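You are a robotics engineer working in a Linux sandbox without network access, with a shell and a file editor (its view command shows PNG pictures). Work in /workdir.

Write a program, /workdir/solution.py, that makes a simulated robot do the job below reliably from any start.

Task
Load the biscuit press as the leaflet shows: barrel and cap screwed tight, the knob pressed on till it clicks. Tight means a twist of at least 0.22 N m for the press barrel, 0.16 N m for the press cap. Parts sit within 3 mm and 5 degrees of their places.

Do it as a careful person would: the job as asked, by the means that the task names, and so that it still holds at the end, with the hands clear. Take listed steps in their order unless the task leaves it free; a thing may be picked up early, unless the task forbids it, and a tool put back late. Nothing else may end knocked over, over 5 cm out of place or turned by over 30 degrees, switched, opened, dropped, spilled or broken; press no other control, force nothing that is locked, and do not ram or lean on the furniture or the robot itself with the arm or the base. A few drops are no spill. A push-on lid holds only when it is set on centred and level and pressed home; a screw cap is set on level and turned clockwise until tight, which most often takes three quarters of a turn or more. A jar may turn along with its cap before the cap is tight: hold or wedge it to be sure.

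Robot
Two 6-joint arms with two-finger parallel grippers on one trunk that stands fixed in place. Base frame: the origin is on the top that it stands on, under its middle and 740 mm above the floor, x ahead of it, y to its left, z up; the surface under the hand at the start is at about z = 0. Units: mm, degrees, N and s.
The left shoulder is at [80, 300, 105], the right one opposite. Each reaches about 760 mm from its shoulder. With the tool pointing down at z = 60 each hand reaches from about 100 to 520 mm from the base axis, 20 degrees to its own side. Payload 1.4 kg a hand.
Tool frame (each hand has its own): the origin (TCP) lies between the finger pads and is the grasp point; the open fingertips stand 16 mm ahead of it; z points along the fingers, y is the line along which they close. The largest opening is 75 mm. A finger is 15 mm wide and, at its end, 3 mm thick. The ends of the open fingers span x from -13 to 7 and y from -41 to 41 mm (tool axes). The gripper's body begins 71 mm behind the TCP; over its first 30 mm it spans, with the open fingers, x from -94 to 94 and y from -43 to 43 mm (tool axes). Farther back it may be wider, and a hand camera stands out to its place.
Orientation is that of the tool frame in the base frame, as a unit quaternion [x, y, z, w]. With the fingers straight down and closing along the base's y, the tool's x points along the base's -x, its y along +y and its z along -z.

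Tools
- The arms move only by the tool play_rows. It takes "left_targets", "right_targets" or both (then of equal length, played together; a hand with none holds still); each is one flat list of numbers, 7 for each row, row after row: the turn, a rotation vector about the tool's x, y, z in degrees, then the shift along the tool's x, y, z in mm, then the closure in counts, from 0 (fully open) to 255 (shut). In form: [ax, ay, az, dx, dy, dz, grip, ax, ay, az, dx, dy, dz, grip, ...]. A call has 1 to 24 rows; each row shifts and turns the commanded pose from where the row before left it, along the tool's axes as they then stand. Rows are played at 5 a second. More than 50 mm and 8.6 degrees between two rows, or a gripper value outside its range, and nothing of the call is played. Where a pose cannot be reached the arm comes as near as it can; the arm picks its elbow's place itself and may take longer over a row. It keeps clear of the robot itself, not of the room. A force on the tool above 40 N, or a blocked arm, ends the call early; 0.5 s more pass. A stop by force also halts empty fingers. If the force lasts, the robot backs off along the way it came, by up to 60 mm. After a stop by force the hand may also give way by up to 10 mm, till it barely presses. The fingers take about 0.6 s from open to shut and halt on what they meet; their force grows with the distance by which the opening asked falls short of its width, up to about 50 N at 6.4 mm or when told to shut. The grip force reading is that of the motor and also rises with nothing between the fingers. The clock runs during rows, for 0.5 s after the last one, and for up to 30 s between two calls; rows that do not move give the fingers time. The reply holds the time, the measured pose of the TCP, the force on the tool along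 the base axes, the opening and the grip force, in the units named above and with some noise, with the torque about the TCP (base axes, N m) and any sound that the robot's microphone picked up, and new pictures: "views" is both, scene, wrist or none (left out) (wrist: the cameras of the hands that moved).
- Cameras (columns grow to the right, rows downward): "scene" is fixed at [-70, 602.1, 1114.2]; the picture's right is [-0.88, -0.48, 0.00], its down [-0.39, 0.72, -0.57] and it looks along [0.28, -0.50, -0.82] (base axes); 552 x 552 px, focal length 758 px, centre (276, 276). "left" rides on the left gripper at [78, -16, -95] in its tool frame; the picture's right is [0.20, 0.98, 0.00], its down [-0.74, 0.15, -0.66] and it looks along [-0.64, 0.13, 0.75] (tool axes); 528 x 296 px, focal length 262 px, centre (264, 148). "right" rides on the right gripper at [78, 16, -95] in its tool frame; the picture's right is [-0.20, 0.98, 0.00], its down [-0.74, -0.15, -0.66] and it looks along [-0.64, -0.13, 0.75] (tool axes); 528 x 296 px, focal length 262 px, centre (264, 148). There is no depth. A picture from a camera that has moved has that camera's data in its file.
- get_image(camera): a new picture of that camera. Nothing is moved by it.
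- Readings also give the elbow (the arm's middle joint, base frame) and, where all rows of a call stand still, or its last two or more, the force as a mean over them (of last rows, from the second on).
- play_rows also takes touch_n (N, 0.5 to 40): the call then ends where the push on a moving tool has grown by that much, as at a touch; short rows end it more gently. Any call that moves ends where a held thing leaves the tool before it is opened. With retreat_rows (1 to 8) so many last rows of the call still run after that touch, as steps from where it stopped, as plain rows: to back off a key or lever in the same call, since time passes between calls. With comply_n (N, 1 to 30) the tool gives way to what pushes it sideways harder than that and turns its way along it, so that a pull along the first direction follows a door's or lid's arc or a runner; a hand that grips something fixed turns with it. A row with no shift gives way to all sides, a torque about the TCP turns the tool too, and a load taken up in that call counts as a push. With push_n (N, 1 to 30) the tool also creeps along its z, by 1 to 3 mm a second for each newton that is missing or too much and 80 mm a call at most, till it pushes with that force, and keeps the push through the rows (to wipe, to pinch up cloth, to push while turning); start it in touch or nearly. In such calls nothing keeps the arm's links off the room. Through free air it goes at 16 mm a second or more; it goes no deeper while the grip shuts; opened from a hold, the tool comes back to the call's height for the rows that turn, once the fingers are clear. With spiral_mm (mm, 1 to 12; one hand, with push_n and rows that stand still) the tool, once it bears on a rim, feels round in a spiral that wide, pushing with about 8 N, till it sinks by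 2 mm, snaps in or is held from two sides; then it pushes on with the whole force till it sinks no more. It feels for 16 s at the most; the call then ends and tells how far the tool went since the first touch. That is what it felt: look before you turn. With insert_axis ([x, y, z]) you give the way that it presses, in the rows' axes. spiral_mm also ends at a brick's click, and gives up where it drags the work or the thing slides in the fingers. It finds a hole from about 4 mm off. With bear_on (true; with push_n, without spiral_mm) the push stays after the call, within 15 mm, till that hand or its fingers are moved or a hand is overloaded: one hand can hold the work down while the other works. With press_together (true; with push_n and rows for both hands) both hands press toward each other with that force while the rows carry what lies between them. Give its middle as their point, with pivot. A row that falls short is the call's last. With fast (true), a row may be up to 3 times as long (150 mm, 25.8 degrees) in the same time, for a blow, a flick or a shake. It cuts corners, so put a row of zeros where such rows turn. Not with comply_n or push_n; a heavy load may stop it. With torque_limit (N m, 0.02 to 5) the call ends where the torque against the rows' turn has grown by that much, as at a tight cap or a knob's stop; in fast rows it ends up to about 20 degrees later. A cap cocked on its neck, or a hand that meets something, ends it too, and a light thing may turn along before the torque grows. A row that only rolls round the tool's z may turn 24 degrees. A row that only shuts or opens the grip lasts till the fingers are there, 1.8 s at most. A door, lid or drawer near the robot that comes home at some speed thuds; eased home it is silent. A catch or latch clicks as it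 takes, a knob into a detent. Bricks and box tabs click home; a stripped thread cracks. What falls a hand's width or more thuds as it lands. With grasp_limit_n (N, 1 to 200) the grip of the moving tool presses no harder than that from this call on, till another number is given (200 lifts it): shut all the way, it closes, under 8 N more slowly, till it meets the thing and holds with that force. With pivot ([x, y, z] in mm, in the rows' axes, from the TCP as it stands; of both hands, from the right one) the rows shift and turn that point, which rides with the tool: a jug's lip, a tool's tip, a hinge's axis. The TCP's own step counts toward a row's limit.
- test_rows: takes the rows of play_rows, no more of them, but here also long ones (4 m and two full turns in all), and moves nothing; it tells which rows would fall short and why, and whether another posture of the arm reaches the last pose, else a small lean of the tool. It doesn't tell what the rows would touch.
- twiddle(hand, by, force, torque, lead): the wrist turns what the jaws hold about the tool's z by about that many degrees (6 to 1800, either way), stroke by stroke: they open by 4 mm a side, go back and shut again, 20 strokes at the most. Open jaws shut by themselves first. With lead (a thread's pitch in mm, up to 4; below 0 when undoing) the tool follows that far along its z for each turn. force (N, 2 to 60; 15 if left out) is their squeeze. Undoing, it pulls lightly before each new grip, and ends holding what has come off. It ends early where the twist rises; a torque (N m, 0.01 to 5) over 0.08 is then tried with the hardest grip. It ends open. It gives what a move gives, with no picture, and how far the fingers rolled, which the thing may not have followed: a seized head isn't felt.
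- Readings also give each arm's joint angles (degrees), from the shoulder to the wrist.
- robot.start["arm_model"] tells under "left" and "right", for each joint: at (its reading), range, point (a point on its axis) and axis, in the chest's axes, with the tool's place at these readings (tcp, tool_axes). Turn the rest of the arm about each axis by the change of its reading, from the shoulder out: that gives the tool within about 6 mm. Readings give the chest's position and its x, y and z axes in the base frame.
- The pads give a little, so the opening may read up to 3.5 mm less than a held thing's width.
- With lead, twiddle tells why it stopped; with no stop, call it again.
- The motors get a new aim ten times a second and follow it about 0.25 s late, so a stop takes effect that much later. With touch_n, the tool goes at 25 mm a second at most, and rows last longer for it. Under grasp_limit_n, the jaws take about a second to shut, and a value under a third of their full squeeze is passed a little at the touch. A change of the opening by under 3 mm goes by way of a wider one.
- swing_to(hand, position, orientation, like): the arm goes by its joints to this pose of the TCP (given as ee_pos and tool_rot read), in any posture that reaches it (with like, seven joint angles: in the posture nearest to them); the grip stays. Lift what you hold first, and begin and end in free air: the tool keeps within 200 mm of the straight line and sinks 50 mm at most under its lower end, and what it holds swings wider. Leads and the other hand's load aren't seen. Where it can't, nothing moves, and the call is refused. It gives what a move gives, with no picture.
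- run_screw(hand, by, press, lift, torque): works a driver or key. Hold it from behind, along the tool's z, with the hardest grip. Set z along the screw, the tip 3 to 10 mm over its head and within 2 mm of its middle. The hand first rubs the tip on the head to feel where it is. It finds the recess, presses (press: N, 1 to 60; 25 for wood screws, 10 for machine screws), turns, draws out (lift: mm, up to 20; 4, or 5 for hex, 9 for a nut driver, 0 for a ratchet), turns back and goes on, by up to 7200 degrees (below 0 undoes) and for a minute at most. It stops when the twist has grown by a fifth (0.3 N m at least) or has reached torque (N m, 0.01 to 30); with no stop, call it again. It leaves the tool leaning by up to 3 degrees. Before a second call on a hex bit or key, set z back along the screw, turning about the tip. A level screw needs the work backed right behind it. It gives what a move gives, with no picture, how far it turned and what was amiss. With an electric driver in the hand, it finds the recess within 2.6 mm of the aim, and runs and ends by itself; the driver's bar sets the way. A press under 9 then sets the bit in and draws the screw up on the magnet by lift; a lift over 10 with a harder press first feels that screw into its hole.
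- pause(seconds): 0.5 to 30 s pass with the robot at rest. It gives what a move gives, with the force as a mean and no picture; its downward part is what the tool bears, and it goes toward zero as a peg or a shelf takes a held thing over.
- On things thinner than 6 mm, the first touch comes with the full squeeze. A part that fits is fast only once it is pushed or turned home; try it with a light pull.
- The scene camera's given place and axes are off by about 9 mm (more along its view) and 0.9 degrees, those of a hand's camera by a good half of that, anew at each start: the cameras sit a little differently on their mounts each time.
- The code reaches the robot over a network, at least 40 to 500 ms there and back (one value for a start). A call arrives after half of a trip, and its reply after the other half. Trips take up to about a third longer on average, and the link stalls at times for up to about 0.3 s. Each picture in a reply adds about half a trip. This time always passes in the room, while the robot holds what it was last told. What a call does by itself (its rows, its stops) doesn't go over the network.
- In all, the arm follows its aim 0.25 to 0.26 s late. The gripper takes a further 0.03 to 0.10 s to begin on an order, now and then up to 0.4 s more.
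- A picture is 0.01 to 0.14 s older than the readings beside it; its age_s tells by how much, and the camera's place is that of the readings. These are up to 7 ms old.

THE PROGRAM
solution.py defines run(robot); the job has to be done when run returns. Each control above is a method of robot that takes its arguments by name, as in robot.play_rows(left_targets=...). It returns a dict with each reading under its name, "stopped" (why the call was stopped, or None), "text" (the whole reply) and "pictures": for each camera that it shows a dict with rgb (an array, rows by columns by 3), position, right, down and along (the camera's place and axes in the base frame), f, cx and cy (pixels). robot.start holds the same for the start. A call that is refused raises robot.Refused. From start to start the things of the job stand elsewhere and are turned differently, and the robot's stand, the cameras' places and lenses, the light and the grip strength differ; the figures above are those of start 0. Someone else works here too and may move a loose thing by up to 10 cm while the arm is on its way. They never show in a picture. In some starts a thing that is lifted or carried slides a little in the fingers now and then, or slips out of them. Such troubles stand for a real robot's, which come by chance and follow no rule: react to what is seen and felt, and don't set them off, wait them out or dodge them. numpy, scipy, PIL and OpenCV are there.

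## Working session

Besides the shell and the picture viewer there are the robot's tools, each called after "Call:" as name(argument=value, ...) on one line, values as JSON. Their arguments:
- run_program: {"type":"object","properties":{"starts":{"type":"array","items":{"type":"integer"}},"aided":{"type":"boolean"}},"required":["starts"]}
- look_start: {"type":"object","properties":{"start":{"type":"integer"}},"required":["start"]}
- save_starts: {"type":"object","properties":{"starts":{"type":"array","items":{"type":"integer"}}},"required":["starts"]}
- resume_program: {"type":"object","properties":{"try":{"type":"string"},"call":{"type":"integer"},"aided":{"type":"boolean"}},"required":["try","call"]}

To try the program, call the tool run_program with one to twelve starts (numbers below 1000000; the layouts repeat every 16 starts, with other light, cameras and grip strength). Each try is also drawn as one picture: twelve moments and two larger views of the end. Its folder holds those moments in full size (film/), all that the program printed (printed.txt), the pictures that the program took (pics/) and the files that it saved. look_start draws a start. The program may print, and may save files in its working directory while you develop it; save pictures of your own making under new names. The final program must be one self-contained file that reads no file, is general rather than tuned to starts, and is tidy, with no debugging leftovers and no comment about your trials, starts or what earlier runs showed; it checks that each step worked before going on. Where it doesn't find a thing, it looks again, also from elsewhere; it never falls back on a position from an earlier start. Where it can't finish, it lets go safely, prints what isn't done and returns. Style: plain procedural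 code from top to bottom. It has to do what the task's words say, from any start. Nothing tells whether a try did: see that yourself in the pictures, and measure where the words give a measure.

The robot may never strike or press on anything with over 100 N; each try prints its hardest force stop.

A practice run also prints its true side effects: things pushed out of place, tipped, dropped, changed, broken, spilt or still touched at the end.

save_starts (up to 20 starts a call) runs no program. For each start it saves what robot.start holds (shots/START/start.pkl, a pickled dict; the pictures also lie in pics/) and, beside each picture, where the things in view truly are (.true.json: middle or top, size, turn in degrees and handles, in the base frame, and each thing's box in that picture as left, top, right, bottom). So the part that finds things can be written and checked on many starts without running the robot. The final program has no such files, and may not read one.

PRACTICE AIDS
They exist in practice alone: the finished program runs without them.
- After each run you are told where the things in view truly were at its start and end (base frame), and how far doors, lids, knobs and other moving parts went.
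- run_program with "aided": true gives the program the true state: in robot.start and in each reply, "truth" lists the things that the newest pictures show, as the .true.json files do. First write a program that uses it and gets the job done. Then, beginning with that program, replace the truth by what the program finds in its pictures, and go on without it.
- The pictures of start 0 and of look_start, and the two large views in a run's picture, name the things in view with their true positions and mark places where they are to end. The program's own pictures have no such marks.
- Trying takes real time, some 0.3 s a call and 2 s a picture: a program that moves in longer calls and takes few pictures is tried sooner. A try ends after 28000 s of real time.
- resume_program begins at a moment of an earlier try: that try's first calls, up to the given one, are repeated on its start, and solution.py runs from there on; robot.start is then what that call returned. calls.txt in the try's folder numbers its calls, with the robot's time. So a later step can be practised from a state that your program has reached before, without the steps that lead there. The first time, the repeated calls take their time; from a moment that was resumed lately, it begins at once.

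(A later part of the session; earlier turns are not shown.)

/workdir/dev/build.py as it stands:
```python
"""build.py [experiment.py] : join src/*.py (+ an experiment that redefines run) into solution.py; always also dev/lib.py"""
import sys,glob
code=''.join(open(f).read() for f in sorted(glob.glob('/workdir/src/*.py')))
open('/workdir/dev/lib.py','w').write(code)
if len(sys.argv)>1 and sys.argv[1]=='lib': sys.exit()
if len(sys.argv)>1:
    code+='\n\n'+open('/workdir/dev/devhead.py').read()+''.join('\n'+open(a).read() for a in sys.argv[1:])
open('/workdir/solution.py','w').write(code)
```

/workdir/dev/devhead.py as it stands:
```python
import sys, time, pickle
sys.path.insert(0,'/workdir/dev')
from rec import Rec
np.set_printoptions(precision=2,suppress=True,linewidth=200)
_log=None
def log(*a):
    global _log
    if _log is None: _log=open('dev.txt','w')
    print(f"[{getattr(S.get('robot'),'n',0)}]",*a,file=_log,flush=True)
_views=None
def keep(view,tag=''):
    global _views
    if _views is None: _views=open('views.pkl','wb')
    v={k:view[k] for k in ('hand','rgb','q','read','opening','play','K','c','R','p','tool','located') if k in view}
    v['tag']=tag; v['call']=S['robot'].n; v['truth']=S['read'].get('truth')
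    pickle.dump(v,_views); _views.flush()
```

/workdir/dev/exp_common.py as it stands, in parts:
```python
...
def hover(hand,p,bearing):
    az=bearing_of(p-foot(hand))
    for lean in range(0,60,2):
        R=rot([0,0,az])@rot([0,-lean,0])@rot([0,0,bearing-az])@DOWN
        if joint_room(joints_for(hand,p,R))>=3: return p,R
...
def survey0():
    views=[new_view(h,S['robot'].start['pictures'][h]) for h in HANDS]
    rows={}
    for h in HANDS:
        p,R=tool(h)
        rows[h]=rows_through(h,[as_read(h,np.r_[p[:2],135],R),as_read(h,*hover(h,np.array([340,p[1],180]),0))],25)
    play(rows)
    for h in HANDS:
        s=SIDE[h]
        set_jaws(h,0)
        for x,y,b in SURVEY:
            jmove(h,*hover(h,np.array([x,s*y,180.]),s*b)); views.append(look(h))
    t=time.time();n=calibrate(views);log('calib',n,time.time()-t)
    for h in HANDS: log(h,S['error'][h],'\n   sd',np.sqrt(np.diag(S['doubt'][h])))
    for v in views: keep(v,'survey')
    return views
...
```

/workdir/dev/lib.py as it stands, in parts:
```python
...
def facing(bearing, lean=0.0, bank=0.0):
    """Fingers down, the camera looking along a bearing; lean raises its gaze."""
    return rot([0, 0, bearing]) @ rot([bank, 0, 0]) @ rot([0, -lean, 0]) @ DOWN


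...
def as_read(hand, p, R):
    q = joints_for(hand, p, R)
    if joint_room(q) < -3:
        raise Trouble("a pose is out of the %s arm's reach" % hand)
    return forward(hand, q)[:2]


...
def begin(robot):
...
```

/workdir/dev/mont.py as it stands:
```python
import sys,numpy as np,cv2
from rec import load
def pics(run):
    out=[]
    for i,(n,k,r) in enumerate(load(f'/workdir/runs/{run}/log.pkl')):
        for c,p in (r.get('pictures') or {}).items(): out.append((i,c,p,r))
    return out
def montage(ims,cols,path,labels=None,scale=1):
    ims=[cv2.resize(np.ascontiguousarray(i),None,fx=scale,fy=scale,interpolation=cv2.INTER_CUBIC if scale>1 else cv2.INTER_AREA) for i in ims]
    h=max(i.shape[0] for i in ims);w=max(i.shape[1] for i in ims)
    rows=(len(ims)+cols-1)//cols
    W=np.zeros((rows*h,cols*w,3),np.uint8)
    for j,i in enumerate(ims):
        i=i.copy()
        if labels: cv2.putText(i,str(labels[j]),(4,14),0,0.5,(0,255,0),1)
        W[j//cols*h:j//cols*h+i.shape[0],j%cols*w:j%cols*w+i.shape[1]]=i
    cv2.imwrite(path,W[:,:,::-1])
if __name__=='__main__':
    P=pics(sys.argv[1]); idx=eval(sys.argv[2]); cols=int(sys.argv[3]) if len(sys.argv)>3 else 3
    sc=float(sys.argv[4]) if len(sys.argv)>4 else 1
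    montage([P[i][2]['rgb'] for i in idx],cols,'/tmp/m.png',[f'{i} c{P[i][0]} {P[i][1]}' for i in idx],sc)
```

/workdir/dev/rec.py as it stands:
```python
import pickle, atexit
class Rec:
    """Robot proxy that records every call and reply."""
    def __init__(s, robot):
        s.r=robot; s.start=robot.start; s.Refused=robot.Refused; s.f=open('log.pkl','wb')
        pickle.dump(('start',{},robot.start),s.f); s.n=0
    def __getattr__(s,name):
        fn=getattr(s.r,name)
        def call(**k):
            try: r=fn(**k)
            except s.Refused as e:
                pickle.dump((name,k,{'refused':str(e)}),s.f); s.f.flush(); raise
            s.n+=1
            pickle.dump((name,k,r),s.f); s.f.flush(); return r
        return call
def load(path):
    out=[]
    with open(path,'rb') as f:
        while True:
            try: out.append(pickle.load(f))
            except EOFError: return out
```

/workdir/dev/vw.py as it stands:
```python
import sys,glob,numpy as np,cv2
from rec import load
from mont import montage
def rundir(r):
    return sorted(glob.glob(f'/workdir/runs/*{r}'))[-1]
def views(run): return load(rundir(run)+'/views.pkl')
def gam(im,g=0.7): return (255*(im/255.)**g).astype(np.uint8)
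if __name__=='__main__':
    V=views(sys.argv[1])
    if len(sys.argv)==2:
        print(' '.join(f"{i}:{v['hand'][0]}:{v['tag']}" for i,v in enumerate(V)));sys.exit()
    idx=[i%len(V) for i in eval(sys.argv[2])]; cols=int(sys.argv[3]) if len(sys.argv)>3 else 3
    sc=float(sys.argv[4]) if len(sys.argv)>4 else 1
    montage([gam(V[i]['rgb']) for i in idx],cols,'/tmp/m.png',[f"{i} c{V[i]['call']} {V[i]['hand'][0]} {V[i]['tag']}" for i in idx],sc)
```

View /tmp/m.png

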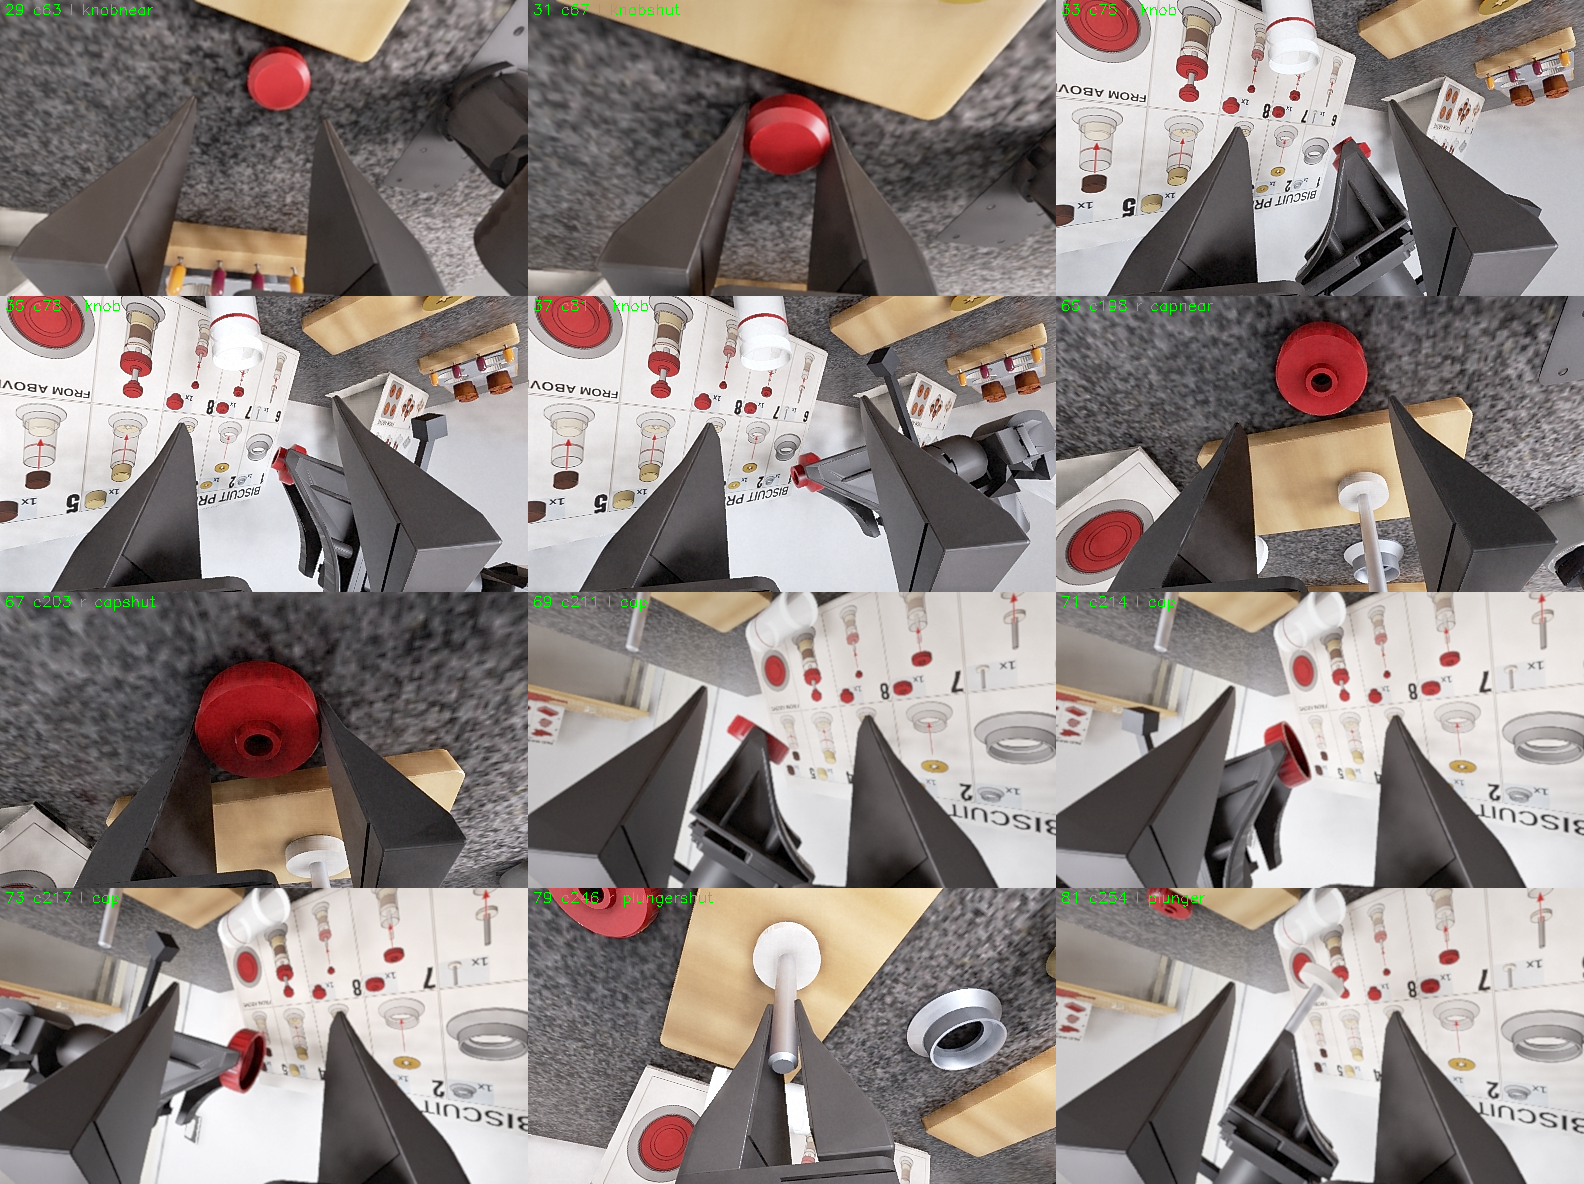

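```bash
cd /workdir/dev; python3 - <<'EOF'
s=open('exp_common.py').read()
s=s.replace("[as_read(h,np.r_[p[:2],135],R),as_read(h,*hover(h,np.array([340,p[1],180]),0))]","[as_read(h,np.r_[p[:2],140],facing(0,3)),as_read(h,np.r_[p[0]-5,p[1],180],facing(0,13)),as_read(h,*hover(h,np.array([300,p[1],180]),0))]")
open('exp_common.py','w').write(s)
EOF
cat > e3.py <<'EOF'
def run(robot):
    begin(Rec(robot)); survey0()
EOF
python3 build.py exp_common.py e3.py
```

```text
(no output)
```

Call:
run_program(starts=[16,17,18,20,21,22,23,24], aided=true)

```text
start 16: the program ran to its end; ended at 57 s after 31 calls; force stops 0; side effects: none; picture: runs/007_start16/film.png
truly, at the start (base frame, mm): press foot ring middle [340.0, 52.0, 15.0], turned -86.0 degrees; star disc middle [307.0, 194.0, 31.0], turned -90.0 degrees; plain dough roll middle [377.0, 298.0, 15.0], turned -104.0 degrees; cocoa dough roll middle [223.0, 49.0, 15.0], turned 54.0 degrees; press plunger middle [397.0, -160.0, 71.0], turned 151.0 degrees; press barrel middle [245.0, -30.0, 55.0], turned 64.0 degrees; press cap middle [266.0, -245.0, 25.0], turned 173.0 degrees; plunger knob middle [285.0, 279.0, 13.0], turned 89.0 degrees; dough board middle [375.0, 194.0, 15.0], turned -90.0 degrees; press parts board middle [359.0, -174.0, 9.0], turned -76.0 degrees; apple juice pipette middle [380.0, 530.0, 37.0], turned -90.0 degrees; grape juice pipette middle [336.0, 529.0, 37.0], turned -90.0 degrees; grape juice pipette middle [292.0, 531.0, 37.0], turned -90.0 degrees; pipette rack middle [315.0, 530.0, 15.0], turned -90.0 degrees; apple juice pipette middle [248.0, 529.0, 37.0], turned -90.0 degrees; biscuit press leaflet middle [622.0, 22.0, 133.0], turned -91.0 degrees
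truly, at the end (base frame, mm): press foot ring middle [340.0, 52.0, 15.0], turned -86.0 degrees; star disc middle [307.0, 194.0, 31.0], turned -90.0 degrees; plain dough roll middle [377.0, 298.0, 15.0], turned -104.0 degrees; cocoa dough roll middle [223.0, 49.0, 15.0], turned 54.0 degrees; press plunger middle [397.0, -160.0, 71.0], turned 151.0 degrees; press barrel middle [245.0, -30.0, 55.0], turned 64.0 degrees; press cap middle [266.0, -245.0, 25.0], turned 173.0 degrees; plunger knob middle [285.0, 279.0, 13.0], turned 89.0 degrees; apple juice pipette middle [248.0, 529.0, 37.0], turned -90.0 degrees; grape juice pipette middle [292.0, 531.0, 37.0], turned -90.0 degrees; grape juice pipette middle [336.0, 529.0, 37.0], turned -90.0 degrees; pipette rack middle [315.0, 530.0, 15.0], turned -90.0 degrees; apple juice pipette middle [380.0, 530.0, 37.0], turned -90.0 degrees; dough board middle [375.0, 194.0, 15.0], turned -90.0 degrees; press parts board middle [359.0, -174.0, 9.0], turned -76.0 degrees; four cup tin middle [315.0, 675.0, 14.0], turned -90.0 degrees

start 17: the program ran to its end; ended at 44 s after 31 calls; force stops 0; side effects: none; picture: runs/007_start17/film.png
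truly, at the start (base frame, mm): press foot ring middle [221.0, -108.0, 15.0], turned 98.0 degrees; star disc middle [231.0, 102.0, 31.0], turned -91.0 degrees; plain dough roll middle [224.0, 4.0, 15.0], turned -71.0 degrees; cocoa dough roll middle [288.0, 207.0, 15.0], turned -81.0 degrees; press plunger middle [366.0, -337.0, 53.0], turned -108.0 degrees; press barrel middle [316.0, -129.0, 55.0], turned -5.0 degrees; press cap middle [373.0, -27.0, 12.0], turned 8.0 degrees; plunger knob middle [396.0, -130.0, 13.0], turned 65.0 degrees; press parts board middle [305.0, -240.0, 9.0], turned -90.0 degrees; apple juice pipette middle [330.0, 430.0, 37.0], turned -90.0 degrees; pipette rack middle [265.0, 430.0, 15.0], turned -90.0 degrees; dough board middle [299.0, 101.0, 15.0], turned -91.0 degrees; biscuit press leaflet middle [563.0, -44.0, 133.0], turned -90.0 degrees; four cup tin middle [265.0, 575.0, 14.0], turned -90.0 degrees; cake feeding leaflet middle [514.0, 625.0, 133.0], turned -90.0 degrees
truly, at the end (base frame, mm): press foot ring middle [221.0, -108.0, 15.0], turned 98.0 degrees; star disc middle [231.0, 102.0, 31.0], turned -91.0 degrees; plain dough roll middle [224.0, 4.0, 15.0], turned -71.0 degrees; cocoa dough roll middle [288.0, 207.0, 15.0], turned -81.0 degrees; press plunger middle [366.0, -337.0, 53.0], turned -108.0 degrees; press barrel middle [316.0, -129.0, 55.0], turned -5.0 degrees; press cap middle [373.0, -27.0, 12.0], turned 8.0 degrees; plunger knob middle [396.0, -130.0, 13.0], turned 65.0 degrees; grape juice pipette middle [242.0, 431.0, 37.0], turned -90.0 degrees; apple juice pipette middle [198.0, 429.0, 37.0], turned -90.0 degrees; grape juice pipette middle [286.0, 429.0, 37.0], turned -90.0 degrees; apple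 juice pipette middle [330.0, 430.0, 37.0], turned -90.0 degrees; pipette rack middle [265.0, 430.0, 15.0], turned -90.0 degrees; four cup tin middle [265.0, 575.0, 14.0], turned -90.0 degrees; press parts board middle [305.0, -240.0, 9.0], turned -90.0 degrees; dough board middle [299.0, 101.0, 15.0], turned -91.0 degrees

start 18: the program ran to its end; ended at 50 s after 31 calls; force stops 0; side effects: none; picture: runs/007_start18/film.png
truly, at the start (base frame, mm): press foot ring middle [136.0, 69.0, 15.0], turned 2.0 degrees; star disc middle [182.0, 219.0, 31.0], turned -96.0 degrees; plain dough roll middle [245.0, 320.0, 21.0], turned 174.0 degrees; cocoa dough roll middle [114.0, 192.0, 15.0], turned 104.0 degrees; press plunger middle [374.0, 62.0, 53.0], turned -176.0 degrees; press barrel middle [196.0, -146.0, 73.0], turned -161.0 degrees; press cap middle [90.0, -103.0, 12.0], turned 160.0 degrees; plunger knob middle [350.0, -84.0, 13.0], turned -47.0 degrees; press parts board middle [265.0, -176.0, 9.0], turned -87.0 degrees; dough board middle [250.0, 212.0, 15.0], turned -96.0 degrees; biscuit press leaflet middle [519.0, 30.0, 133.0], turned -92.0 degrees; pipette rack middle [215.0, 530.0, 15.0], turned -90.0 degrees; grape juice pipette middle [192.0, 531.0, 37.0], turned -90.0 degrees; apple juice pipette middle [148.0, 529.0, 37.0], turned -90.0 degrees; four cup tin middle [215.0, 675.0, 14.0], turned -90.0 degrees; cake feeding leaflet middle [464.0, 725.0, 133.0], turned -90.0 degrees
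truly, at the end (base frame, mm): press foot ring middle [136.0, 69.0, 15.0], turned 2.0 degrees; star disc middle [182.0, 219.0, 31.0], turned -96.0 degrees; plain dough roll middle [245.0, 320.0, 21.0], turned 174.0 degrees; cocoa dough roll middle [114.0, 192.0, 15.0], turned 104.0 degrees; press plunger middle [374.0, 62.0, 53.0], turned -176.0 degrees; press barrel middle [196.0, -146.0, 73.0], turned -161.0 degrees; press cap middle [90.0, -103.0, 12.0], turned 160.0 degrees; grape juice pipette middle [236.0, 529.0, 37.0], turned -90.0 degrees; apple juice pipette middle [280.0, 530.0, 37.0], turned -90.0 degrees; grape juice pipette middle [192.0, 531.0, 37.0], turned -90.0 degrees; pipette rack middle [215.0, 530.0, 15.0], turned -90.0 degrees; dough board middle [250.0, 212.0, 15.0], turned -96.0 degrees; press parts board middle [265.0, -176.0, 9.0], turned -87.0 degrees; four cup tin middle [215.0, 675.0, 14.0], turned -90.0 degrees; cake feeding leaflet middle [464.0, 725.0, 133.0], turned -90.0 degrees

start 20: the program ran to its end; ended at 45 s after 31 calls; force stops 0; side effects: none; picture: runs/007_start20/film.png
truly, at the start (base frame, mm): press foot ring middle [364.0, -15.0, 15.0], turned -78.0 degrees; star disc middle [280.0, 138.0, 31.0], turned -79.0 degrees; plain dough roll middle [492.0, 101.0, 21.0], turned 78.0 degrees; cocoa dough roll middle [456.0, -92.0, 15.0], turned 109.0 degrees; press plunger middle [207.0, -151.0, 53.0], turned -128.0 degrees; press barrel middle [386.0, -295.0, 55.0], turned 106.0 degrees; press cap middle [312.0, -132.0, 30.0], turned 78.0 degrees; plunger knob middle [264.0, -49.0, 13.0], turned 42.0 degrees; press parts board middle [355.0, -190.0, 9.0], turned -90.0 degrees; dough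 board middle [347.0, 151.0, 15.0], turned -79.0 degrees; apple juice pipette middle [380.0, 480.0, 37.0], turned -90.0 degrees; grape juice pipette middle [336.0, 479.0, 37.0], turned -90.0 degrees; grape juice pipette middle [292.0, 481.0, 37.0], turned -90.0 degrees; pipette rack middle [315.0, 480.0, 15.0], turned -90.0 degrees; four cup tin middle [315.0, 625.0, 14.0], turned -90.0 degrees; biscuit press leaflet middle [615.0, -4.0, 133.0], turned -89.0 degrees
truly, at the end (base frame, mm): press foot ring middle [364.0, -15.0, 15.0], turned -78.0 degrees; star disc middle [280.0, 138.0, 31.0], turned -79.0 degrees; plain dough roll middle [492.0, 101.0, 21.0], turned 78.0 degrees; press plunger middle [207.0, -151.0, 53.0], turned -128.0 degrees; press barrel middle [386.0, -295.0, 55.0], turned 106.0 degrees; press cap middle [312.0, -132.0, 30.0], turned 78.0 degrees; plunger knob middle [264.0, -49.0, 13.0], turned 42.0 degrees; apple juice pipette middle [248.0, 479.0, 37.0], turned -90.0 degrees; grape juice pipette middle [292.0, 481.0, 37.0], turned -90.0 degrees; grape juice pipette middle [336.0, 479.0, 37.0], turned -90.0 degrees; pipette rack middle [315.0, 480.0, 15.0], turned -90.0 degrees; apple juice pipette middle [380.0, 480.0, 37.0], turned -90.0 degrees; four cup tin middle [315.0, 625.0, 14.0], turned -90.0 degrees; press parts board middle [355.0, -190.0, 9.0], turned -90.0 degrees; dough board middle [347.0, 151.0, 15.0], turned -79.0 degrees; cake feeding leaflet middle [564.0, 675.0, 133.0], turned -90.0 degrees

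start 21: the program ran to its end; ended at 43 s after 31 calls; force stops 0; side effects: none; picture: runs/007_start21/film.png
truly, at the start (base frame, mm): press foot ring middle [261.0, 52.0, 15.0], turned 179.0 degrees; star disc middle [234.0, 237.0, 31.0], turned -80.0 degrees; plain dough roll middle [336.0, 293.0, 33.0], turned 112.0 degrees; cocoa dough roll middle [265.0, 132.0, 21.0], turned -173.0 degrees; press plunger middle [414.0, -20.0, 53.0], turned -45.0 degrees; press barrel middle [147.0, -84.0, 55.0], turned 99.0 degrees; press cap middle [245.0, -269.0, 25.0], turned -116.0 degrees; plunger knob middle [246.0, -155.0, 31.0], turned 162.0 degrees; dough board middle [301.0, 248.0, 15.0], turned -80.0 degrees; press parts board middle [310.0, -189.0, 9.0], turned -89.0 degrees; pipette rack middle [265.0, 530.0, 15.0], turned -90.0 degrees; grape juice pipette middle [242.0, 531.0, 37.0], turned -90.0 degrees; biscuit press leaflet middle [583.0, 36.0, 133.0], turned -90.0 degrees; four cup tin middle [265.0, 675.0, 14.0], turned -90.0 degrees; cake feeding leaflet middle [514.0, 725.0, 133.0], turned -90.0 degrees
truly, at the end (base frame, mm): press foot ring middle [261.0, 52.0, 15.0], turned 179.0 degrees; star disc middle [234.0, 237.0, 31.0], turned -80.0 degrees; plain dough roll middle [336.0, 293.0, 33.0], turned 112.0 degrees; cocoa dough roll middle [265.0, 132.0, 21.0], turned -173.0 degrees; press plunger middle [414.0, -20.0, 53.0], turned -45.0 degrees; press barrel middle [147.0, -84.0, 55.0], turned 99.0 degrees; press cap middle [245.0, -269.0, 25.0], turned -116.0 degrees; plunger knob middle [246.0, -155.0, 31.0], turned 162.0 degrees; grape juice pipette middle [242.0, 531.0, 37.0], turned -90.0 degrees; grape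 juice pipette middle [286.0, 529.0, 37.0], turned -90.0 degrees; pipette rack middle [265.0, 530.0, 15.0], turned -90.0 degrees; dough board middle [301.0, 248.0, 15.0], turned -80.0 degrees; press parts board middle [310.0, -189.0, 9.0], turned -89.0 degrees; four cup tin middle [265.0, 675.0, 14.0], turned -90.0 degrees; cake feeding leaflet middle [514.0, 725.0, 133.0], turned -90.0 degrees

start 22: the program ran to its end; ended at 50 s after 31 calls; force stops 0; side effects: none; picture: runs/007_start22/film.png
truly, at the start (base frame, mm): press foot ring middle [228.0, 14.0, 15.0], turned -39.0 degrees; star disc middle [233.0, 206.0, 31.0], turned -91.0 degrees; plain dough roll middle [142.0, 215.0, 15.0], turned 155.0 degrees; cocoa dough roll middle [261.0, 118.0, 15.0], turned -139.0 degrees; press plunger middle [158.0, -137.0, 53.0], turned 52.0 degrees; press barrel middle [293.0, -247.0, 55.0], turned 165.0 degrees; press cap middle [372.0, 26.0, 12.0], turned 31.0 degrees; plunger knob middle [324.0, -8.0, 13.0], turned -122.0 degrees; dough board middle [301.0, 205.0, 15.0], turned -91.0 degrees; biscuit press leaflet middle [554.0, 146.0, 133.0], turned -90.0 degrees; press parts board middle [305.0, -140.0, 9.0], turned -90.0 degrees; cake feeding leaflet middle [514.0, 725.0, 133.0], turned -90.0 degrees
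truly, at the end (base frame, mm): press foot ring middle [228.0, 14.0, 15.0], turned -39.0 degrees; star disc middle [233.0, 206.0, 31.0], turned -91.0 degrees; plain dough roll middle [142.0, 215.0, 15.0], turned 155.0 degrees; cocoa dough roll middle [261.0, 118.0, 15.0], turned -139.0 degrees; press plunger middle [158.0, -137.0, 53.0], turned 52.0 degrees; press barrel middle [293.0, -247.0, 55.0], turned 165.0 degrees; press cap middle [372.0, 26.0, 12.0], turned 31.0 degrees; plunger knob middle [324.0, -8.0, 13.0], turned -122.0 degrees; dough board middle [301.0, 205.0, 15.0], turned -91.0 degrees; press parts board middle [305.0, -140.0, 9.0], turned -90.0 degrees; biscuit press leaflet middle [554.0, 146.0, 133.0], turned -90.0 degrees; cake feeding leaflet middle [514.0, 725.0, 133.0], turned -90.0 degrees

start 23: the program ran to its end; ended at 49 s after 31 calls; force stops 0; side effects: none; picture: runs/007_start23/film.png
truly, at the start (base frame, mm): press foot ring middle [280.0, 19.0, 15.0], turned 151.0 degrees; star disc middle [281.0, 180.0, 31.0], turned -80.0 degrees; plain dough roll middle [491.0, 162.0, 21.0], turned 88.0 degrees; cocoa dough roll middle [382.0, 39.0, 15.0], turned 168.0 degrees; press plunger middle [306.0, -191.0, 71.0], turned -42.0 degrees; press barrel middle [442.0, 10.0, 26.0], turned -21.0 degrees; press cap middle [215.0, -187.0, 12.0], turned -31.0 degrees; plunger knob middle [357.0, -86.0, 31.0], turned -180.0 degrees; dough board middle [348.0, 192.0, 15.0], turned -80.0 degrees; press parts board middle [355.0, -147.0, 9.0], turned -89.0 degrees; pipette rack middle [315.0, 530.0, 15.0], turned -90.0 degrees; biscuit press leaflet middle [610.0, 30.0, 133.0], turned -90.0 degrees
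truly, at the end (base frame, mm): press foot ring middle [280.0, 19.0, 15.0], turned 151.0 degrees; star disc middle [281.0, 180.0, 31.0], turned -80.0 degrees; plain dough roll middle [491.0, 162.0, 21.0], turned 88.0 degrees; cocoa dough roll middle [382.0, 39.0, 15.0], turned 168.0 degrees; press plunger middle [306.0, -191.0, 71.0], turned -42.0 degrees; press barrel middle [442.0, 10.0, 26.0], turned -21.0 degrees; press cap middle [215.0, -187.0, 12.0], turned -31.0 degrees; plunger knob middle [357.0, -86.0, 31.0], turned -180.0 degrees; grape juice pipette middle [336.0, 529.0, 37.0], turned -90.0 degrees; pipette rack middle [315.0, 530.0, 15.0], turned -90.0 degrees; apple juice pipette middle [380.0, 530.0, 37.0], turned -90.0 degrees; dough board middle [348.0, 192.0, 15.0], turned -80.0 degrees; press parts board middle [355.0, -147.0, 9.0], turned -89.0 degrees

start 24: the program ran to its end; ended at 53 s after 31 calls; force stops 0; side effects: none; picture: runs/007_start24/film.png
truly, at the start (base frame, mm): press foot ring middle [315.0, -121.0, 15.0], turned 92.0 degrees; star disc middle [295.0, 88.0, 31.0], turned -100.0 degrees; plain dough roll middle [360.0, 76.0, 33.0], turned -83.0 degrees; cocoa dough roll middle [462.0, -145.0, 15.0], turned -15.0 degrees; press plunger middle [442.0, -391.0, 53.0], turned -8.0 degrees; press barrel middle [305.0, -430.0, 26.0], turned 170.0 degrees; press cap middle [259.0, -222.0, 25.0], turned -104.0 degrees; plunger knob middle [371.0, -11.0, 16.0], turned 39.0 degrees; press parts board middle [360.0, -287.0, 9.0], turned -100.0 degrees; apple juice pipette middle [380.0, 430.0, 37.0], turned -90.0 degrees; grape juice pipette middle [336.0, 429.0, 37.0], turned -90.0 degrees; pipette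 rack middle [315.0, 430.0, 15.0], turned -90.0 degrees; dough board middle [362.0, 75.0, 15.0], turned -100.0 degrees; four cup tin middle [315.0, 575.0, 14.0], turned -90.0 degrees; biscuit press leaflet middle [612.0, -22.0, 133.0], turned -90.0 degrees; cake feeding leaflet middle [564.0, 625.0, 133.0], turned -90.0 degrees
truly, at the end (base frame, mm): press foot ring middle [315.0, -121.0, 15.0], turned 92.0 degrees; star disc middle [295.0, 88.0, 31.0], turned -100.0 degrees; plain dough roll middle [360.0, 76.0, 33.0], turned -83.0 degrees; cocoa dough roll middle [462.0, -145.0, 15.0], turned -15.0 degrees; press plunger middle [442.0, -391.0, 53.0], turned -8.0 degrees; press barrel middle [305.0, -430.0, 26.0], turned 170.0 degrees; press cap middle [259.0, -222.0, 25.0], turned -104.0 degrees; plunger knob middle [371.0, -11.0, 16.0], turned 39.0 degrees; apple juice pipette middle [248.0, 429.0, 37.0], turned -90.0 degrees; grape juice pipette middle [292.0, 431.0, 37.0], turned -90.0 degrees; grape juice pipette middle [336.0, 429.0, 37.0], turned -90.0 degrees; pipette rack middle [315.0, 430.0, 15.0], turned -90.0 degrees; apple juice pipette middle [380.0, 430.0, 37.0], turned -90.0 degrees; press parts board middle [360.0, -287.0, 9.0], turned -100.0 degrees; dough board middle [362.0, 75.0, 15.0], turned -100.0 degrees; cake feeding leaflet middle [564.0, 625.0, 133.0], turned -90.0 degrees
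```

Call:
run_program(starts=[25,26,27,28,29,30,31], aided=true)

```text
start 25: the program ran to its end; ended at 43 s after 31 calls; force stops 0; side effects: none; picture: runs/008_start25/film.png
truly, at the start (base frame, mm): press foot ring middle [334.0, 67.0, 15.0], turned -80.0 degrees; star disc middle [286.0, 238.0, 31.0], turned -94.0 degrees; plain dough roll middle [389.0, -78.0, 15.0], turned -153.0 degrees; cocoa dough roll middle [429.0, -146.0, 33.0], turned 146.0 degrees; press plunger middle [228.0, 74.0, 53.0], turned -62.0 degrees; press barrel middle [255.0, -36.0, 55.0], turned -76.0 degrees; press cap middle [454.0, -242.0, 22.0], turned -153.0 degrees; plunger knob middle [473.0, 141.0, 16.0], turned 80.0 degrees; dough board middle [354.0, 234.0, 15.0], turned -94.0 degrees; press parts board middle [362.0, -177.0, 9.0], turned -75.0 degrees; apple juice pipette middle [380.0, 530.0, 37.0], turned -90.0 degrees; grape juice pipette middle [336.0, 529.0, 37.0], turned -90.0 degrees; grape juice pipette middle [292.0, 531.0, 37.0], turned -90.0 degrees; pipette rack middle [315.0, 530.0, 15.0], turned -90.0 degrees; apple juice pipette middle [248.0, 529.0, 37.0], turned -90.0 degrees; biscuit press leaflet middle [619.0, 24.0, 133.0], turned -87.0 degrees
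truly, at the end (base frame, mm): press foot ring middle [334.0, 67.0, 15.0], turned -80.0 degrees; star disc middle [286.0, 238.0, 31.0], turned -94.0 degrees; plain dough roll middle [389.0, -78.0, 15.0], turned -153.0 degrees; cocoa dough roll middle [429.0, -146.0, 33.0], turned 146.0 degrees; press plunger middle [228.0, 74.0, 53.0], turned -62.0 degrees; press barrel middle [255.0, -36.0, 55.0], turned -76.0 degrees; press cap middle [454.0, -242.0, 22.0], turned -153.0 degrees; plunger knob middle [473.0, 141.0, 16.0], turned 80.0 degrees; apple juice pipette middle [248.0, 529.0, 37.0], turned -90.0 degrees; grape juice pipette middle [292.0, 531.0, 37.0], turned -90.0 degrees; grape juice pipette middle [336.0, 529.0, 37.0], turned -90.0 degrees; pipette rack middle [315.0, 530.0, 15.0], turned -90.0 degrees; apple juice pipette middle [380.0, 530.0, 37.0], turned -90.0 degrees; dough board middle [354.0, 234.0, 15.0], turned -94.0 degrees; press parts board middle [362.0, -177.0, 9.0], turned -75.0 degrees; four cup tin middle [315.0, 675.0, 14.0], turned -90.0 degrees

start 26: the program ran to its end; ended at 44 s after 31 calls; force stops 0; side effects: none; picture: runs/008_start26/film.png
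truly, at the start (base frame, mm): press foot ring middle [329.0, 139.0, 15.0], turned -25.0 degrees; star disc middle [300.0, 332.0, 31.0], turned -84.0 degrees; plain dough roll middle [462.0, 205.0, 15.0], turned 92.0 degrees; cocoa dough roll middle [208.0, 65.0, 15.0], turned -138.0 degrees; press plunger middle [266.0, -112.0, 71.0], turned 177.0 degrees; press barrel middle [447.0, -218.0, 26.0], turned 176.0 degrees; press cap middle [331.0, -33.0, 30.0], turned 38.0 degrees; plunger knob middle [460.0, 344.0, 31.0], turned -145.0 degrees; dough board middle [368.0, 339.0, 15.0], turned -84.0 degrees; press parts board middle [371.0, -62.0, 9.0], turned -98.0 degrees; biscuit press leaflet middle [621.0, 122.0, 133.0], turned -89.0 degrees; apple juice pipette middle [380.0, 630.0, 37.0], turned -90.0 degrees; pipette rack middle [315.0, 630.0, 15.0], turned -90.0 degrees
truly, at the end (base frame, mm): press foot ring middle [329.0, 139.0, 15.0], turned -25.0 degrees; star disc middle [300.0, 332.0, 31.0], turned -84.0 degrees; plain dough roll middle [462.0, 205.0, 15.0], turned 92.0 degrees; cocoa dough roll middle [208.0, 65.0, 15.0], turned -138.0 degrees; press plunger middle [266.0, -112.0, 71.0], turned 177.0 degrees; press barrel middle [447.0, -218.0, 26.0], turned 176.0 degrees; press cap middle [331.0, -33.0, 30.0], turned 38.0 degrees; plunger knob middle [460.0, 344.0, 31.0], turned -145.0 degrees; dough board middle [368.0, 339.0, 15.0], turned -84.0 degrees; apple juice pipette middle [248.0, 629.0, 37.0], turned -90.0 degrees; pipette rack middle [315.0, 630.0, 15.0], turned -90.0 degrees; press parts board middle [371.0, -62.0, 9.0], turned -98.0 degrees; four cup tin middle [315.0, 775.0, 14.0], turned -90.0 degrees

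start 27: the program ran to its end; ended at 45 s after 31 calls; force stops 0; side effects: none; picture: runs/008_start27/film.png
truly, at the start (base frame, mm): press foot ring middle [428.0, 74.0, 15.0], turned 176.0 degrees; star disc middle [287.0, 250.0, 31.0], turned -90.0 degrees; plain dough roll middle [349.0, 354.0, 15.0], turned -114.0 degrees; cocoa dough roll middle [208.0, 166.0, 15.0], turned 160.0 degrees; press barrel middle [391.0, -69.0, 73.0], turned -161.0 degrees; press cap middle [312.0, 53.0, 12.0], turned 46.0 degrees; plunger knob middle [304.0, 134.0, 13.0], turned -68.0 degrees; dough board middle [355.0, 250.0, 15.0], turned -90.0 degrees; press parts board middle [358.0, -103.0, 9.0], turned -71.0 degrees; apple juice pipette middle [380.0, 580.0, 37.0], turned -90.0 degrees; grape juice pipette middle [336.0, 579.0, 37.0], turned -90.0 degrees; biscuit press leaflet middle [619.0, 80.0, 133.0], turned -93.0 degrees; pipette rack middle [315.0, 580.0, 15.0], turned -90.0 degrees; four cup tin middle [315.0, 725.0, 14.0], turned -90.0 degrees
truly, at the end (base frame, mm): press foot ring middle [428.0, 74.0, 15.0], turned 176.0 degrees; star disc middle [287.0, 250.0, 31.0], turned -90.0 degrees; plain dough roll middle [349.0, 354.0, 15.0], turned -114.0 degrees; cocoa dough roll middle [208.0, 166.0, 15.0], turned 160.0 degrees; press barrel middle [391.0, -69.0, 73.0], turned -161.0 degrees; press cap middle [312.0, 53.0, 12.0], turned 46.0 degrees; plunger knob middle [304.0, 134.0, 13.0], turned -68.0 degrees; apple juice pipette middle [248.0, 579.0, 37.0], turned -90.0 degrees; grape juice pipette middle [292.0, 581.0, 37.0], turned -90.0 degrees; grape juice pipette middle [336.0, 579.0, 37.0], turned -90.0 degrees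; dough board middle [355.0, 250.0, 15.0], turned -90.0 degrees; pipette rack middle [315.0, 580.0, 15.0], turned -90.0 degrees; apple juice pipette middle [380.0, 580.0, 37.0], turned -90.0 degrees; four cup tin middle [315.0, 725.0, 14.0], turned -90.0 degrees; press parts board middle [358.0, -103.0, 9.0], turned -71.0 degrees

start 28: the program ran to its end; ended at 47 s after 31 calls; force stops 0; side effects: none; picture: runs/008_start28/film.png
truly, at the start (base frame, mm): press foot ring middle [315.0, 47.0, 15.0], turned 80.0 degrees; star disc middle [247.0, 236.0, 31.0], turned -79.0 degrees; plain dough roll middle [452.0, 289.0, 21.0], turned -99.0 degrees; cocoa dough roll middle [417.0, -127.0, 33.0], turned 39.0 degrees; press plunger middle [160.0, -75.0, 53.0], turned -51.0 degrees; press barrel middle [179.0, 28.0, 55.0], turned -92.0 degrees; press cap middle [382.0, -226.0, 22.0], turned -175.0 degrees; plunger knob middle [260.0, 148.0, 13.0], turned 180.0 degrees; dough board middle [313.0, 249.0, 15.0], turned -79.0 degrees; press parts board middle [322.0, -129.0, 9.0], turned -96.0 degrees; biscuit press leaflet middle [570.0, 83.0, 133.0], turned -92.0 degrees; pipette rack middle [265.0, 580.0, 15.0], turned -90.0 degrees; grape juice pipette middle [242.0, 581.0, 37.0], turned -90.0 degrees
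truly, at the end (base frame, mm): press foot ring middle [315.0, 47.0, 15.0], turned 80.0 degrees; star disc middle [247.0, 236.0, 31.0], turned -79.0 degrees; plain dough roll middle [452.0, 289.0, 21.0], turned -99.0 degrees; cocoa dough roll middle [417.0, -127.0, 33.0], turned 39.0 degrees; press plunger middle [160.0, -75.0, 53.0], turned -51.0 degrees; press barrel middle [179.0, 28.0, 55.0], turned -92.0 degrees; press cap middle [382.0, -226.0, 22.0], turned -175.0 degrees; plunger knob middle [260.0, 148.0, 13.0], turned 180.0 degrees; dough board middle [313.0, 249.0, 15.0], turned -79.0 degrees; pipette rack middle [265.0, 580.0, 15.0], turned -90.0 degrees; press parts board middle [322.0, -129.0, 9.0], turned -96.0 degrees; four cup tin middle [265.0, 725.0, 14.0], turned -90.0 degrees

start 29: the program ran to its end; ended at 45 s after 31 calls; force stops 0; side effects: none; picture: runs/008_start29/film.png
truly, at the start (base frame, mm): press foot ring middle [414.0, 84.0, 15.0], turned 92.0 degrees; star disc middle [285.0, 275.0, 31.0], turned -87.0 degrees; plain dough roll middle [218.0, 127.0, 15.0], turned 69.0 degrees; cocoa dough roll middle [481.0, 3.0, 15.0], turned -133.0 degrees; press plunger middle [191.0, 4.0, 53.0], turned 54.0 degrees; press barrel middle [194.0, -71.0, 55.0], turned 170.0 degrees; press cap middle [381.0, -197.0, 12.0], turned -62.0 degrees; plunger knob middle [378.0, 318.0, 31.0], turned 145.0 degrees; dough board middle [353.0, 278.0, 15.0], turned -87.0 degrees; press parts board middle [355.0, -90.0, 9.0], turned -90.0 degrees; apple juice pipette middle [380.0, 580.0, 37.0], turned -90.0 degrees; grape juice pipette middle [336.0, 579.0, 37.0], turned -90.0 degrees; biscuit press leaflet middle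 [610.0, 80.0, 133.0], turned -90.0 degrees; grape juice pipette middle [292.0, 581.0, 37.0], turned -90.0 degrees; pipette rack middle [315.0, 580.0, 15.0], turned -90.0 degrees; four cup tin middle [315.0, 725.0, 14.0], turned -90.0 degrees
truly, at the end (base frame, mm): press foot ring middle [414.0, 84.0, 15.0], turned 92.0 degrees; star disc middle [285.0, 275.0, 31.0], turned -87.0 degrees; plain dough roll middle [218.0, 127.0, 15.0], turned 69.0 degrees; cocoa dough roll middle [481.0, 3.0, 15.0], turned -133.0 degrees; press plunger middle [191.0, 4.0, 53.0], turned 54.0 degrees; press barrel middle [194.0, -71.0, 55.0], turned 170.0 degrees; press cap middle [381.0, -197.0, 12.0], turned -62.0 degrees; plunger knob middle [378.0, 318.0, 31.0], turned 145.0 degrees; apple juice pipette middle [248.0, 579.0, 37.0], turned -90.0 degrees; dough board middle [353.0, 278.0, 15.0], turned -87.0 degrees; pipette rack middle [315.0, 580.0, 15.0], turned -90.0 degrees; apple juice pipette middle [380.0, 580.0, 37.0], turned -90.0 degrees; four cup tin middle [315.0, 725.0, 14.0], turned -90.0 degrees; press parts board middle [355.0, -90.0, 9.0], turned -90.0 degrees

start 30: the program ran to its end; ended at 47 s after 31 calls; force stops 0; side effects: none; picture: runs/008_start30/film.png
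truly, at the start (base frame, mm): press foot ring middle [184.0, -11.0, 15.0], turned -83.0 degrees; star disc middle [249.0, 201.0, 31.0], turned -59.0 degrees; plain dough roll middle [378.0, -41.0, 15.0], turned 125.0 degrees; cocoa dough roll middle [153.0, 79.0, 15.0], turned -174.0 degrees; press plunger middle [138.0, -104.0, 53.0], turned 2.0 degrees; press barrel middle [338.0, -247.0, 55.0], turned 152.0 degrees; press cap middle [194.0, -192.0, 24.0], turned -7.0 degrees; plunger knob middle [220.0, 320.0, 13.0], turned 144.0 degrees; dough board middle [307.0, 236.0, 15.0], turned -59.0 degrees; press parts board middle [305.0, -140.0, 9.0], turned -90.0 degrees; biscuit press leaflet middle [583.0, 124.0, 133.0], turned -90.0 degrees; apple juice pipette middle [330.0, 530.0, 37.0], turned -90.0 degrees; pipette rack middle [265.0, 530.0, 15.0], turned -90.0 degrees; apple juice pipette middle [198.0, 529.0, 37.0], turned -90.0 degrees; four cup tin middle [265.0, 675.0, 14.0], turned -90.0 degrees; cake feeding leaflet middle [514.0, 725.0, 133.0], turned -90.0 degrees
truly, at the end (base frame, mm): press foot ring middle [184.0, -11.0, 15.0], turned -83.0 degrees; star disc middle [249.0, 201.0, 31.0], turned -59.0 degrees; cocoa dough roll middle [153.0, 79.0, 15.0], turned -174.0 degrees; press plunger middle [138.0, -104.0, 53.0], turned 2.0 degrees; press barrel middle [338.0, -247.0, 55.0], turned 152.0 degrees; press cap middle [194.0, -192.0, 24.0], turned -7.0 degrees; plunger knob middle [220.0, 320.0, 13.0], turned 144.0 degrees; grape juice pipette middle [242.0, 531.0, 37.0], turned -90.0 degrees; apple juice pipette middle [198.0, 529.0, 37.0], turned -90.0 degrees; grape juice pipette middle [286.0, 529.0, 37.0], turned -90.0 degrees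; apple juice pipette middle [330.0, 530.0, 37.0], turned -90.0 degrees; pipette rack middle [265.0, 530.0, 15.0], turned -90.0 degrees; dough board middle [307.0, 236.0, 15.0], turned -59.0 degrees; four cup tin middle [265.0, 675.0, 14.0], turned -90.0 degrees; press parts board middle [305.0, -140.0, 9.0], turned -90.0 degrees; cake feeding leaflet middle [514.0, 725.0, 133.0], turned -90.0 degrees

start 31: the program ran to its end; ended at 45 s after 31 calls; force stops 0; side effects: none; picture: runs/008_start31/film.png
truly, at the start (base frame, mm): press foot ring middle [307.0, 73.0, 15.0], turned 94.0 degrees; plain dough roll middle [356.0, 351.0, 15.0], turned 134.0 degrees; cocoa dough roll middle [100.0, -27.0, 15.0], turned 123.0 degrees; press plunger middle [214.0, -162.0, 71.0], turned 30.0 degrees; press barrel middle [361.0, -129.0, 73.0], turned -54.0 degrees; press cap middle [123.0, 65.0, 12.0], turned 119.0 degrees; plunger knob middle [193.0, 110.0, 13.0], turned -160.0 degrees; dough board middle [255.0, 250.0, 15.0], turned -90.0 degrees; press parts board middle [256.0, -129.0, 9.0], turned -88.0 degrees; biscuit press leaflet middle [519.0, 19.0, 133.0], turned -88.0 degrees; apple juice pipette middle [280.0, 580.0, 37.0], turned -90.0 degrees; grape juice pipette middle [236.0, 579.0, 37.0], turned -90.0 degrees; pipette rack middle [215.0, 580.0, 15.0], turned -90.0 degrees; grape juice pipette middle [192.0, 581.0, 37.0], turned -90.0 degrees; apple juice pipette middle [148.0, 579.0, 37.0], turned -90.0 degrees
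truly, at the end (base frame, mm): press foot ring middle [307.0, 73.0, 15.0], turned 94.0 degrees; star disc middle [187.0, 250.0, 31.0], turned -90.0 degrees; plain dough roll middle [356.0, 351.0, 15.0], turned 134.0 degrees; cocoa dough roll middle [100.0, -27.0, 15.0], turned 123.0 degrees; press plunger middle [214.0, -162.0, 71.0], turned 30.0 degrees; press barrel middle [361.0, -129.0, 73.0], turned -54.0 degrees; press cap middle [123.0, 65.0, 12.0], turned 119.0 degrees; plunger knob middle [193.0, 110.0, 13.0], turned -160.0 degrees; dough board middle [255.0, 250.0, 15.0], turned -90.0 degrees; grape juice pipette middle [236.0, 579.0, 37.0], turned -90.0 degrees; apple juice pipette middle [280.0, 580.0, 37.0], turned -90.0 degrees; grape juice pipette middle [192.0, 581.0, 37.0], turned -90.0 degrees; apple juice pipette middle [148.0, 579.0, 37.0], turned -90.0 degrees; pipette rack middle [215.0, 580.0, 15.0], turned -90.0 degrees; press parts board middle [256.0, -129.0, 9.0], turned -88.0 degrees; four cup tin middle [215.0, 725.0, 14.0], turned -90.0 degrees
```

```bash
cd /workdir/dev
for d in ../runs/00[78]_start*; do echo $d $(head -1 $d/dev.txt); done; grep -h "^\[31\] \(left\|right\)" ../runs/00[78]_start*/dev.txt | sed 's/.*t \[//; s/\]//' | python3 -c "
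import sys,numpy as np
np.set_printoptions(precision=2,suppress=True,linewidth=200)
A=np.array([l.split() for l in sys.stdin],float);print(A.mean(0));print(A.std(0));print(np.abs(A).max(0))"; python3 vw.py 007_start18 "range(1,16)" 3 0.9
```

```text
../runs/007_start16 [31] calib 13 17.61423349380493
../runs/007_start17 [31] calib 12 17.44197678565979
../runs/007_start18 [31] calib 13 20.983235836029053
../runs/007_start20 [31] calib 13 20.693038940429688
../runs/007_start21 [31] calib 15 18.95643901824951
../runs/007_start22 [31] calib 12 18.196259260177612
../runs/007_start23 [31] calib 10 19.667090892791748
../runs/007_start24 [31] calib 14 21.477972507476807
../runs/008_start25 [31] calib 14 23.922714710235596
../runs/008_start26 [31] calib 15 28.087297916412354
../runs/008_start27 [31] calib 13 27.635918617248535
../runs/008_start28 [31] calib 14 21.467096090316772
../runs/008_start29 [31] calib 13 26.02916932106018
../runs/008_start30 [31] calib 14 28.961931467056274
../runs/008_start31 [31] calib 13 24.74388551712036
[ 0.15  0.09  0.15 -0.36  0.33  0.36 -0.25  0.32 -0.44  0.01 -0.01  0.01  0.36 -0.01  0.88 -0.   -0.84  0.    0.   -1.54]
[1.62 0.29 0.36 2.68 1.47 2.4  4.7  2.76 3.14 0.41 0.28 0.05 0.06 0.05 0.02 0.09 0.4  0.04 1.14 1.28]
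[ 3.51  0.59  0.66  6.13  4.41  4.62 14.05  5.46  7.55  1.48  0.68  0.12  0.46  0.11  0.92  0.21  1.79  0.06  2.03  4.3 ]
```

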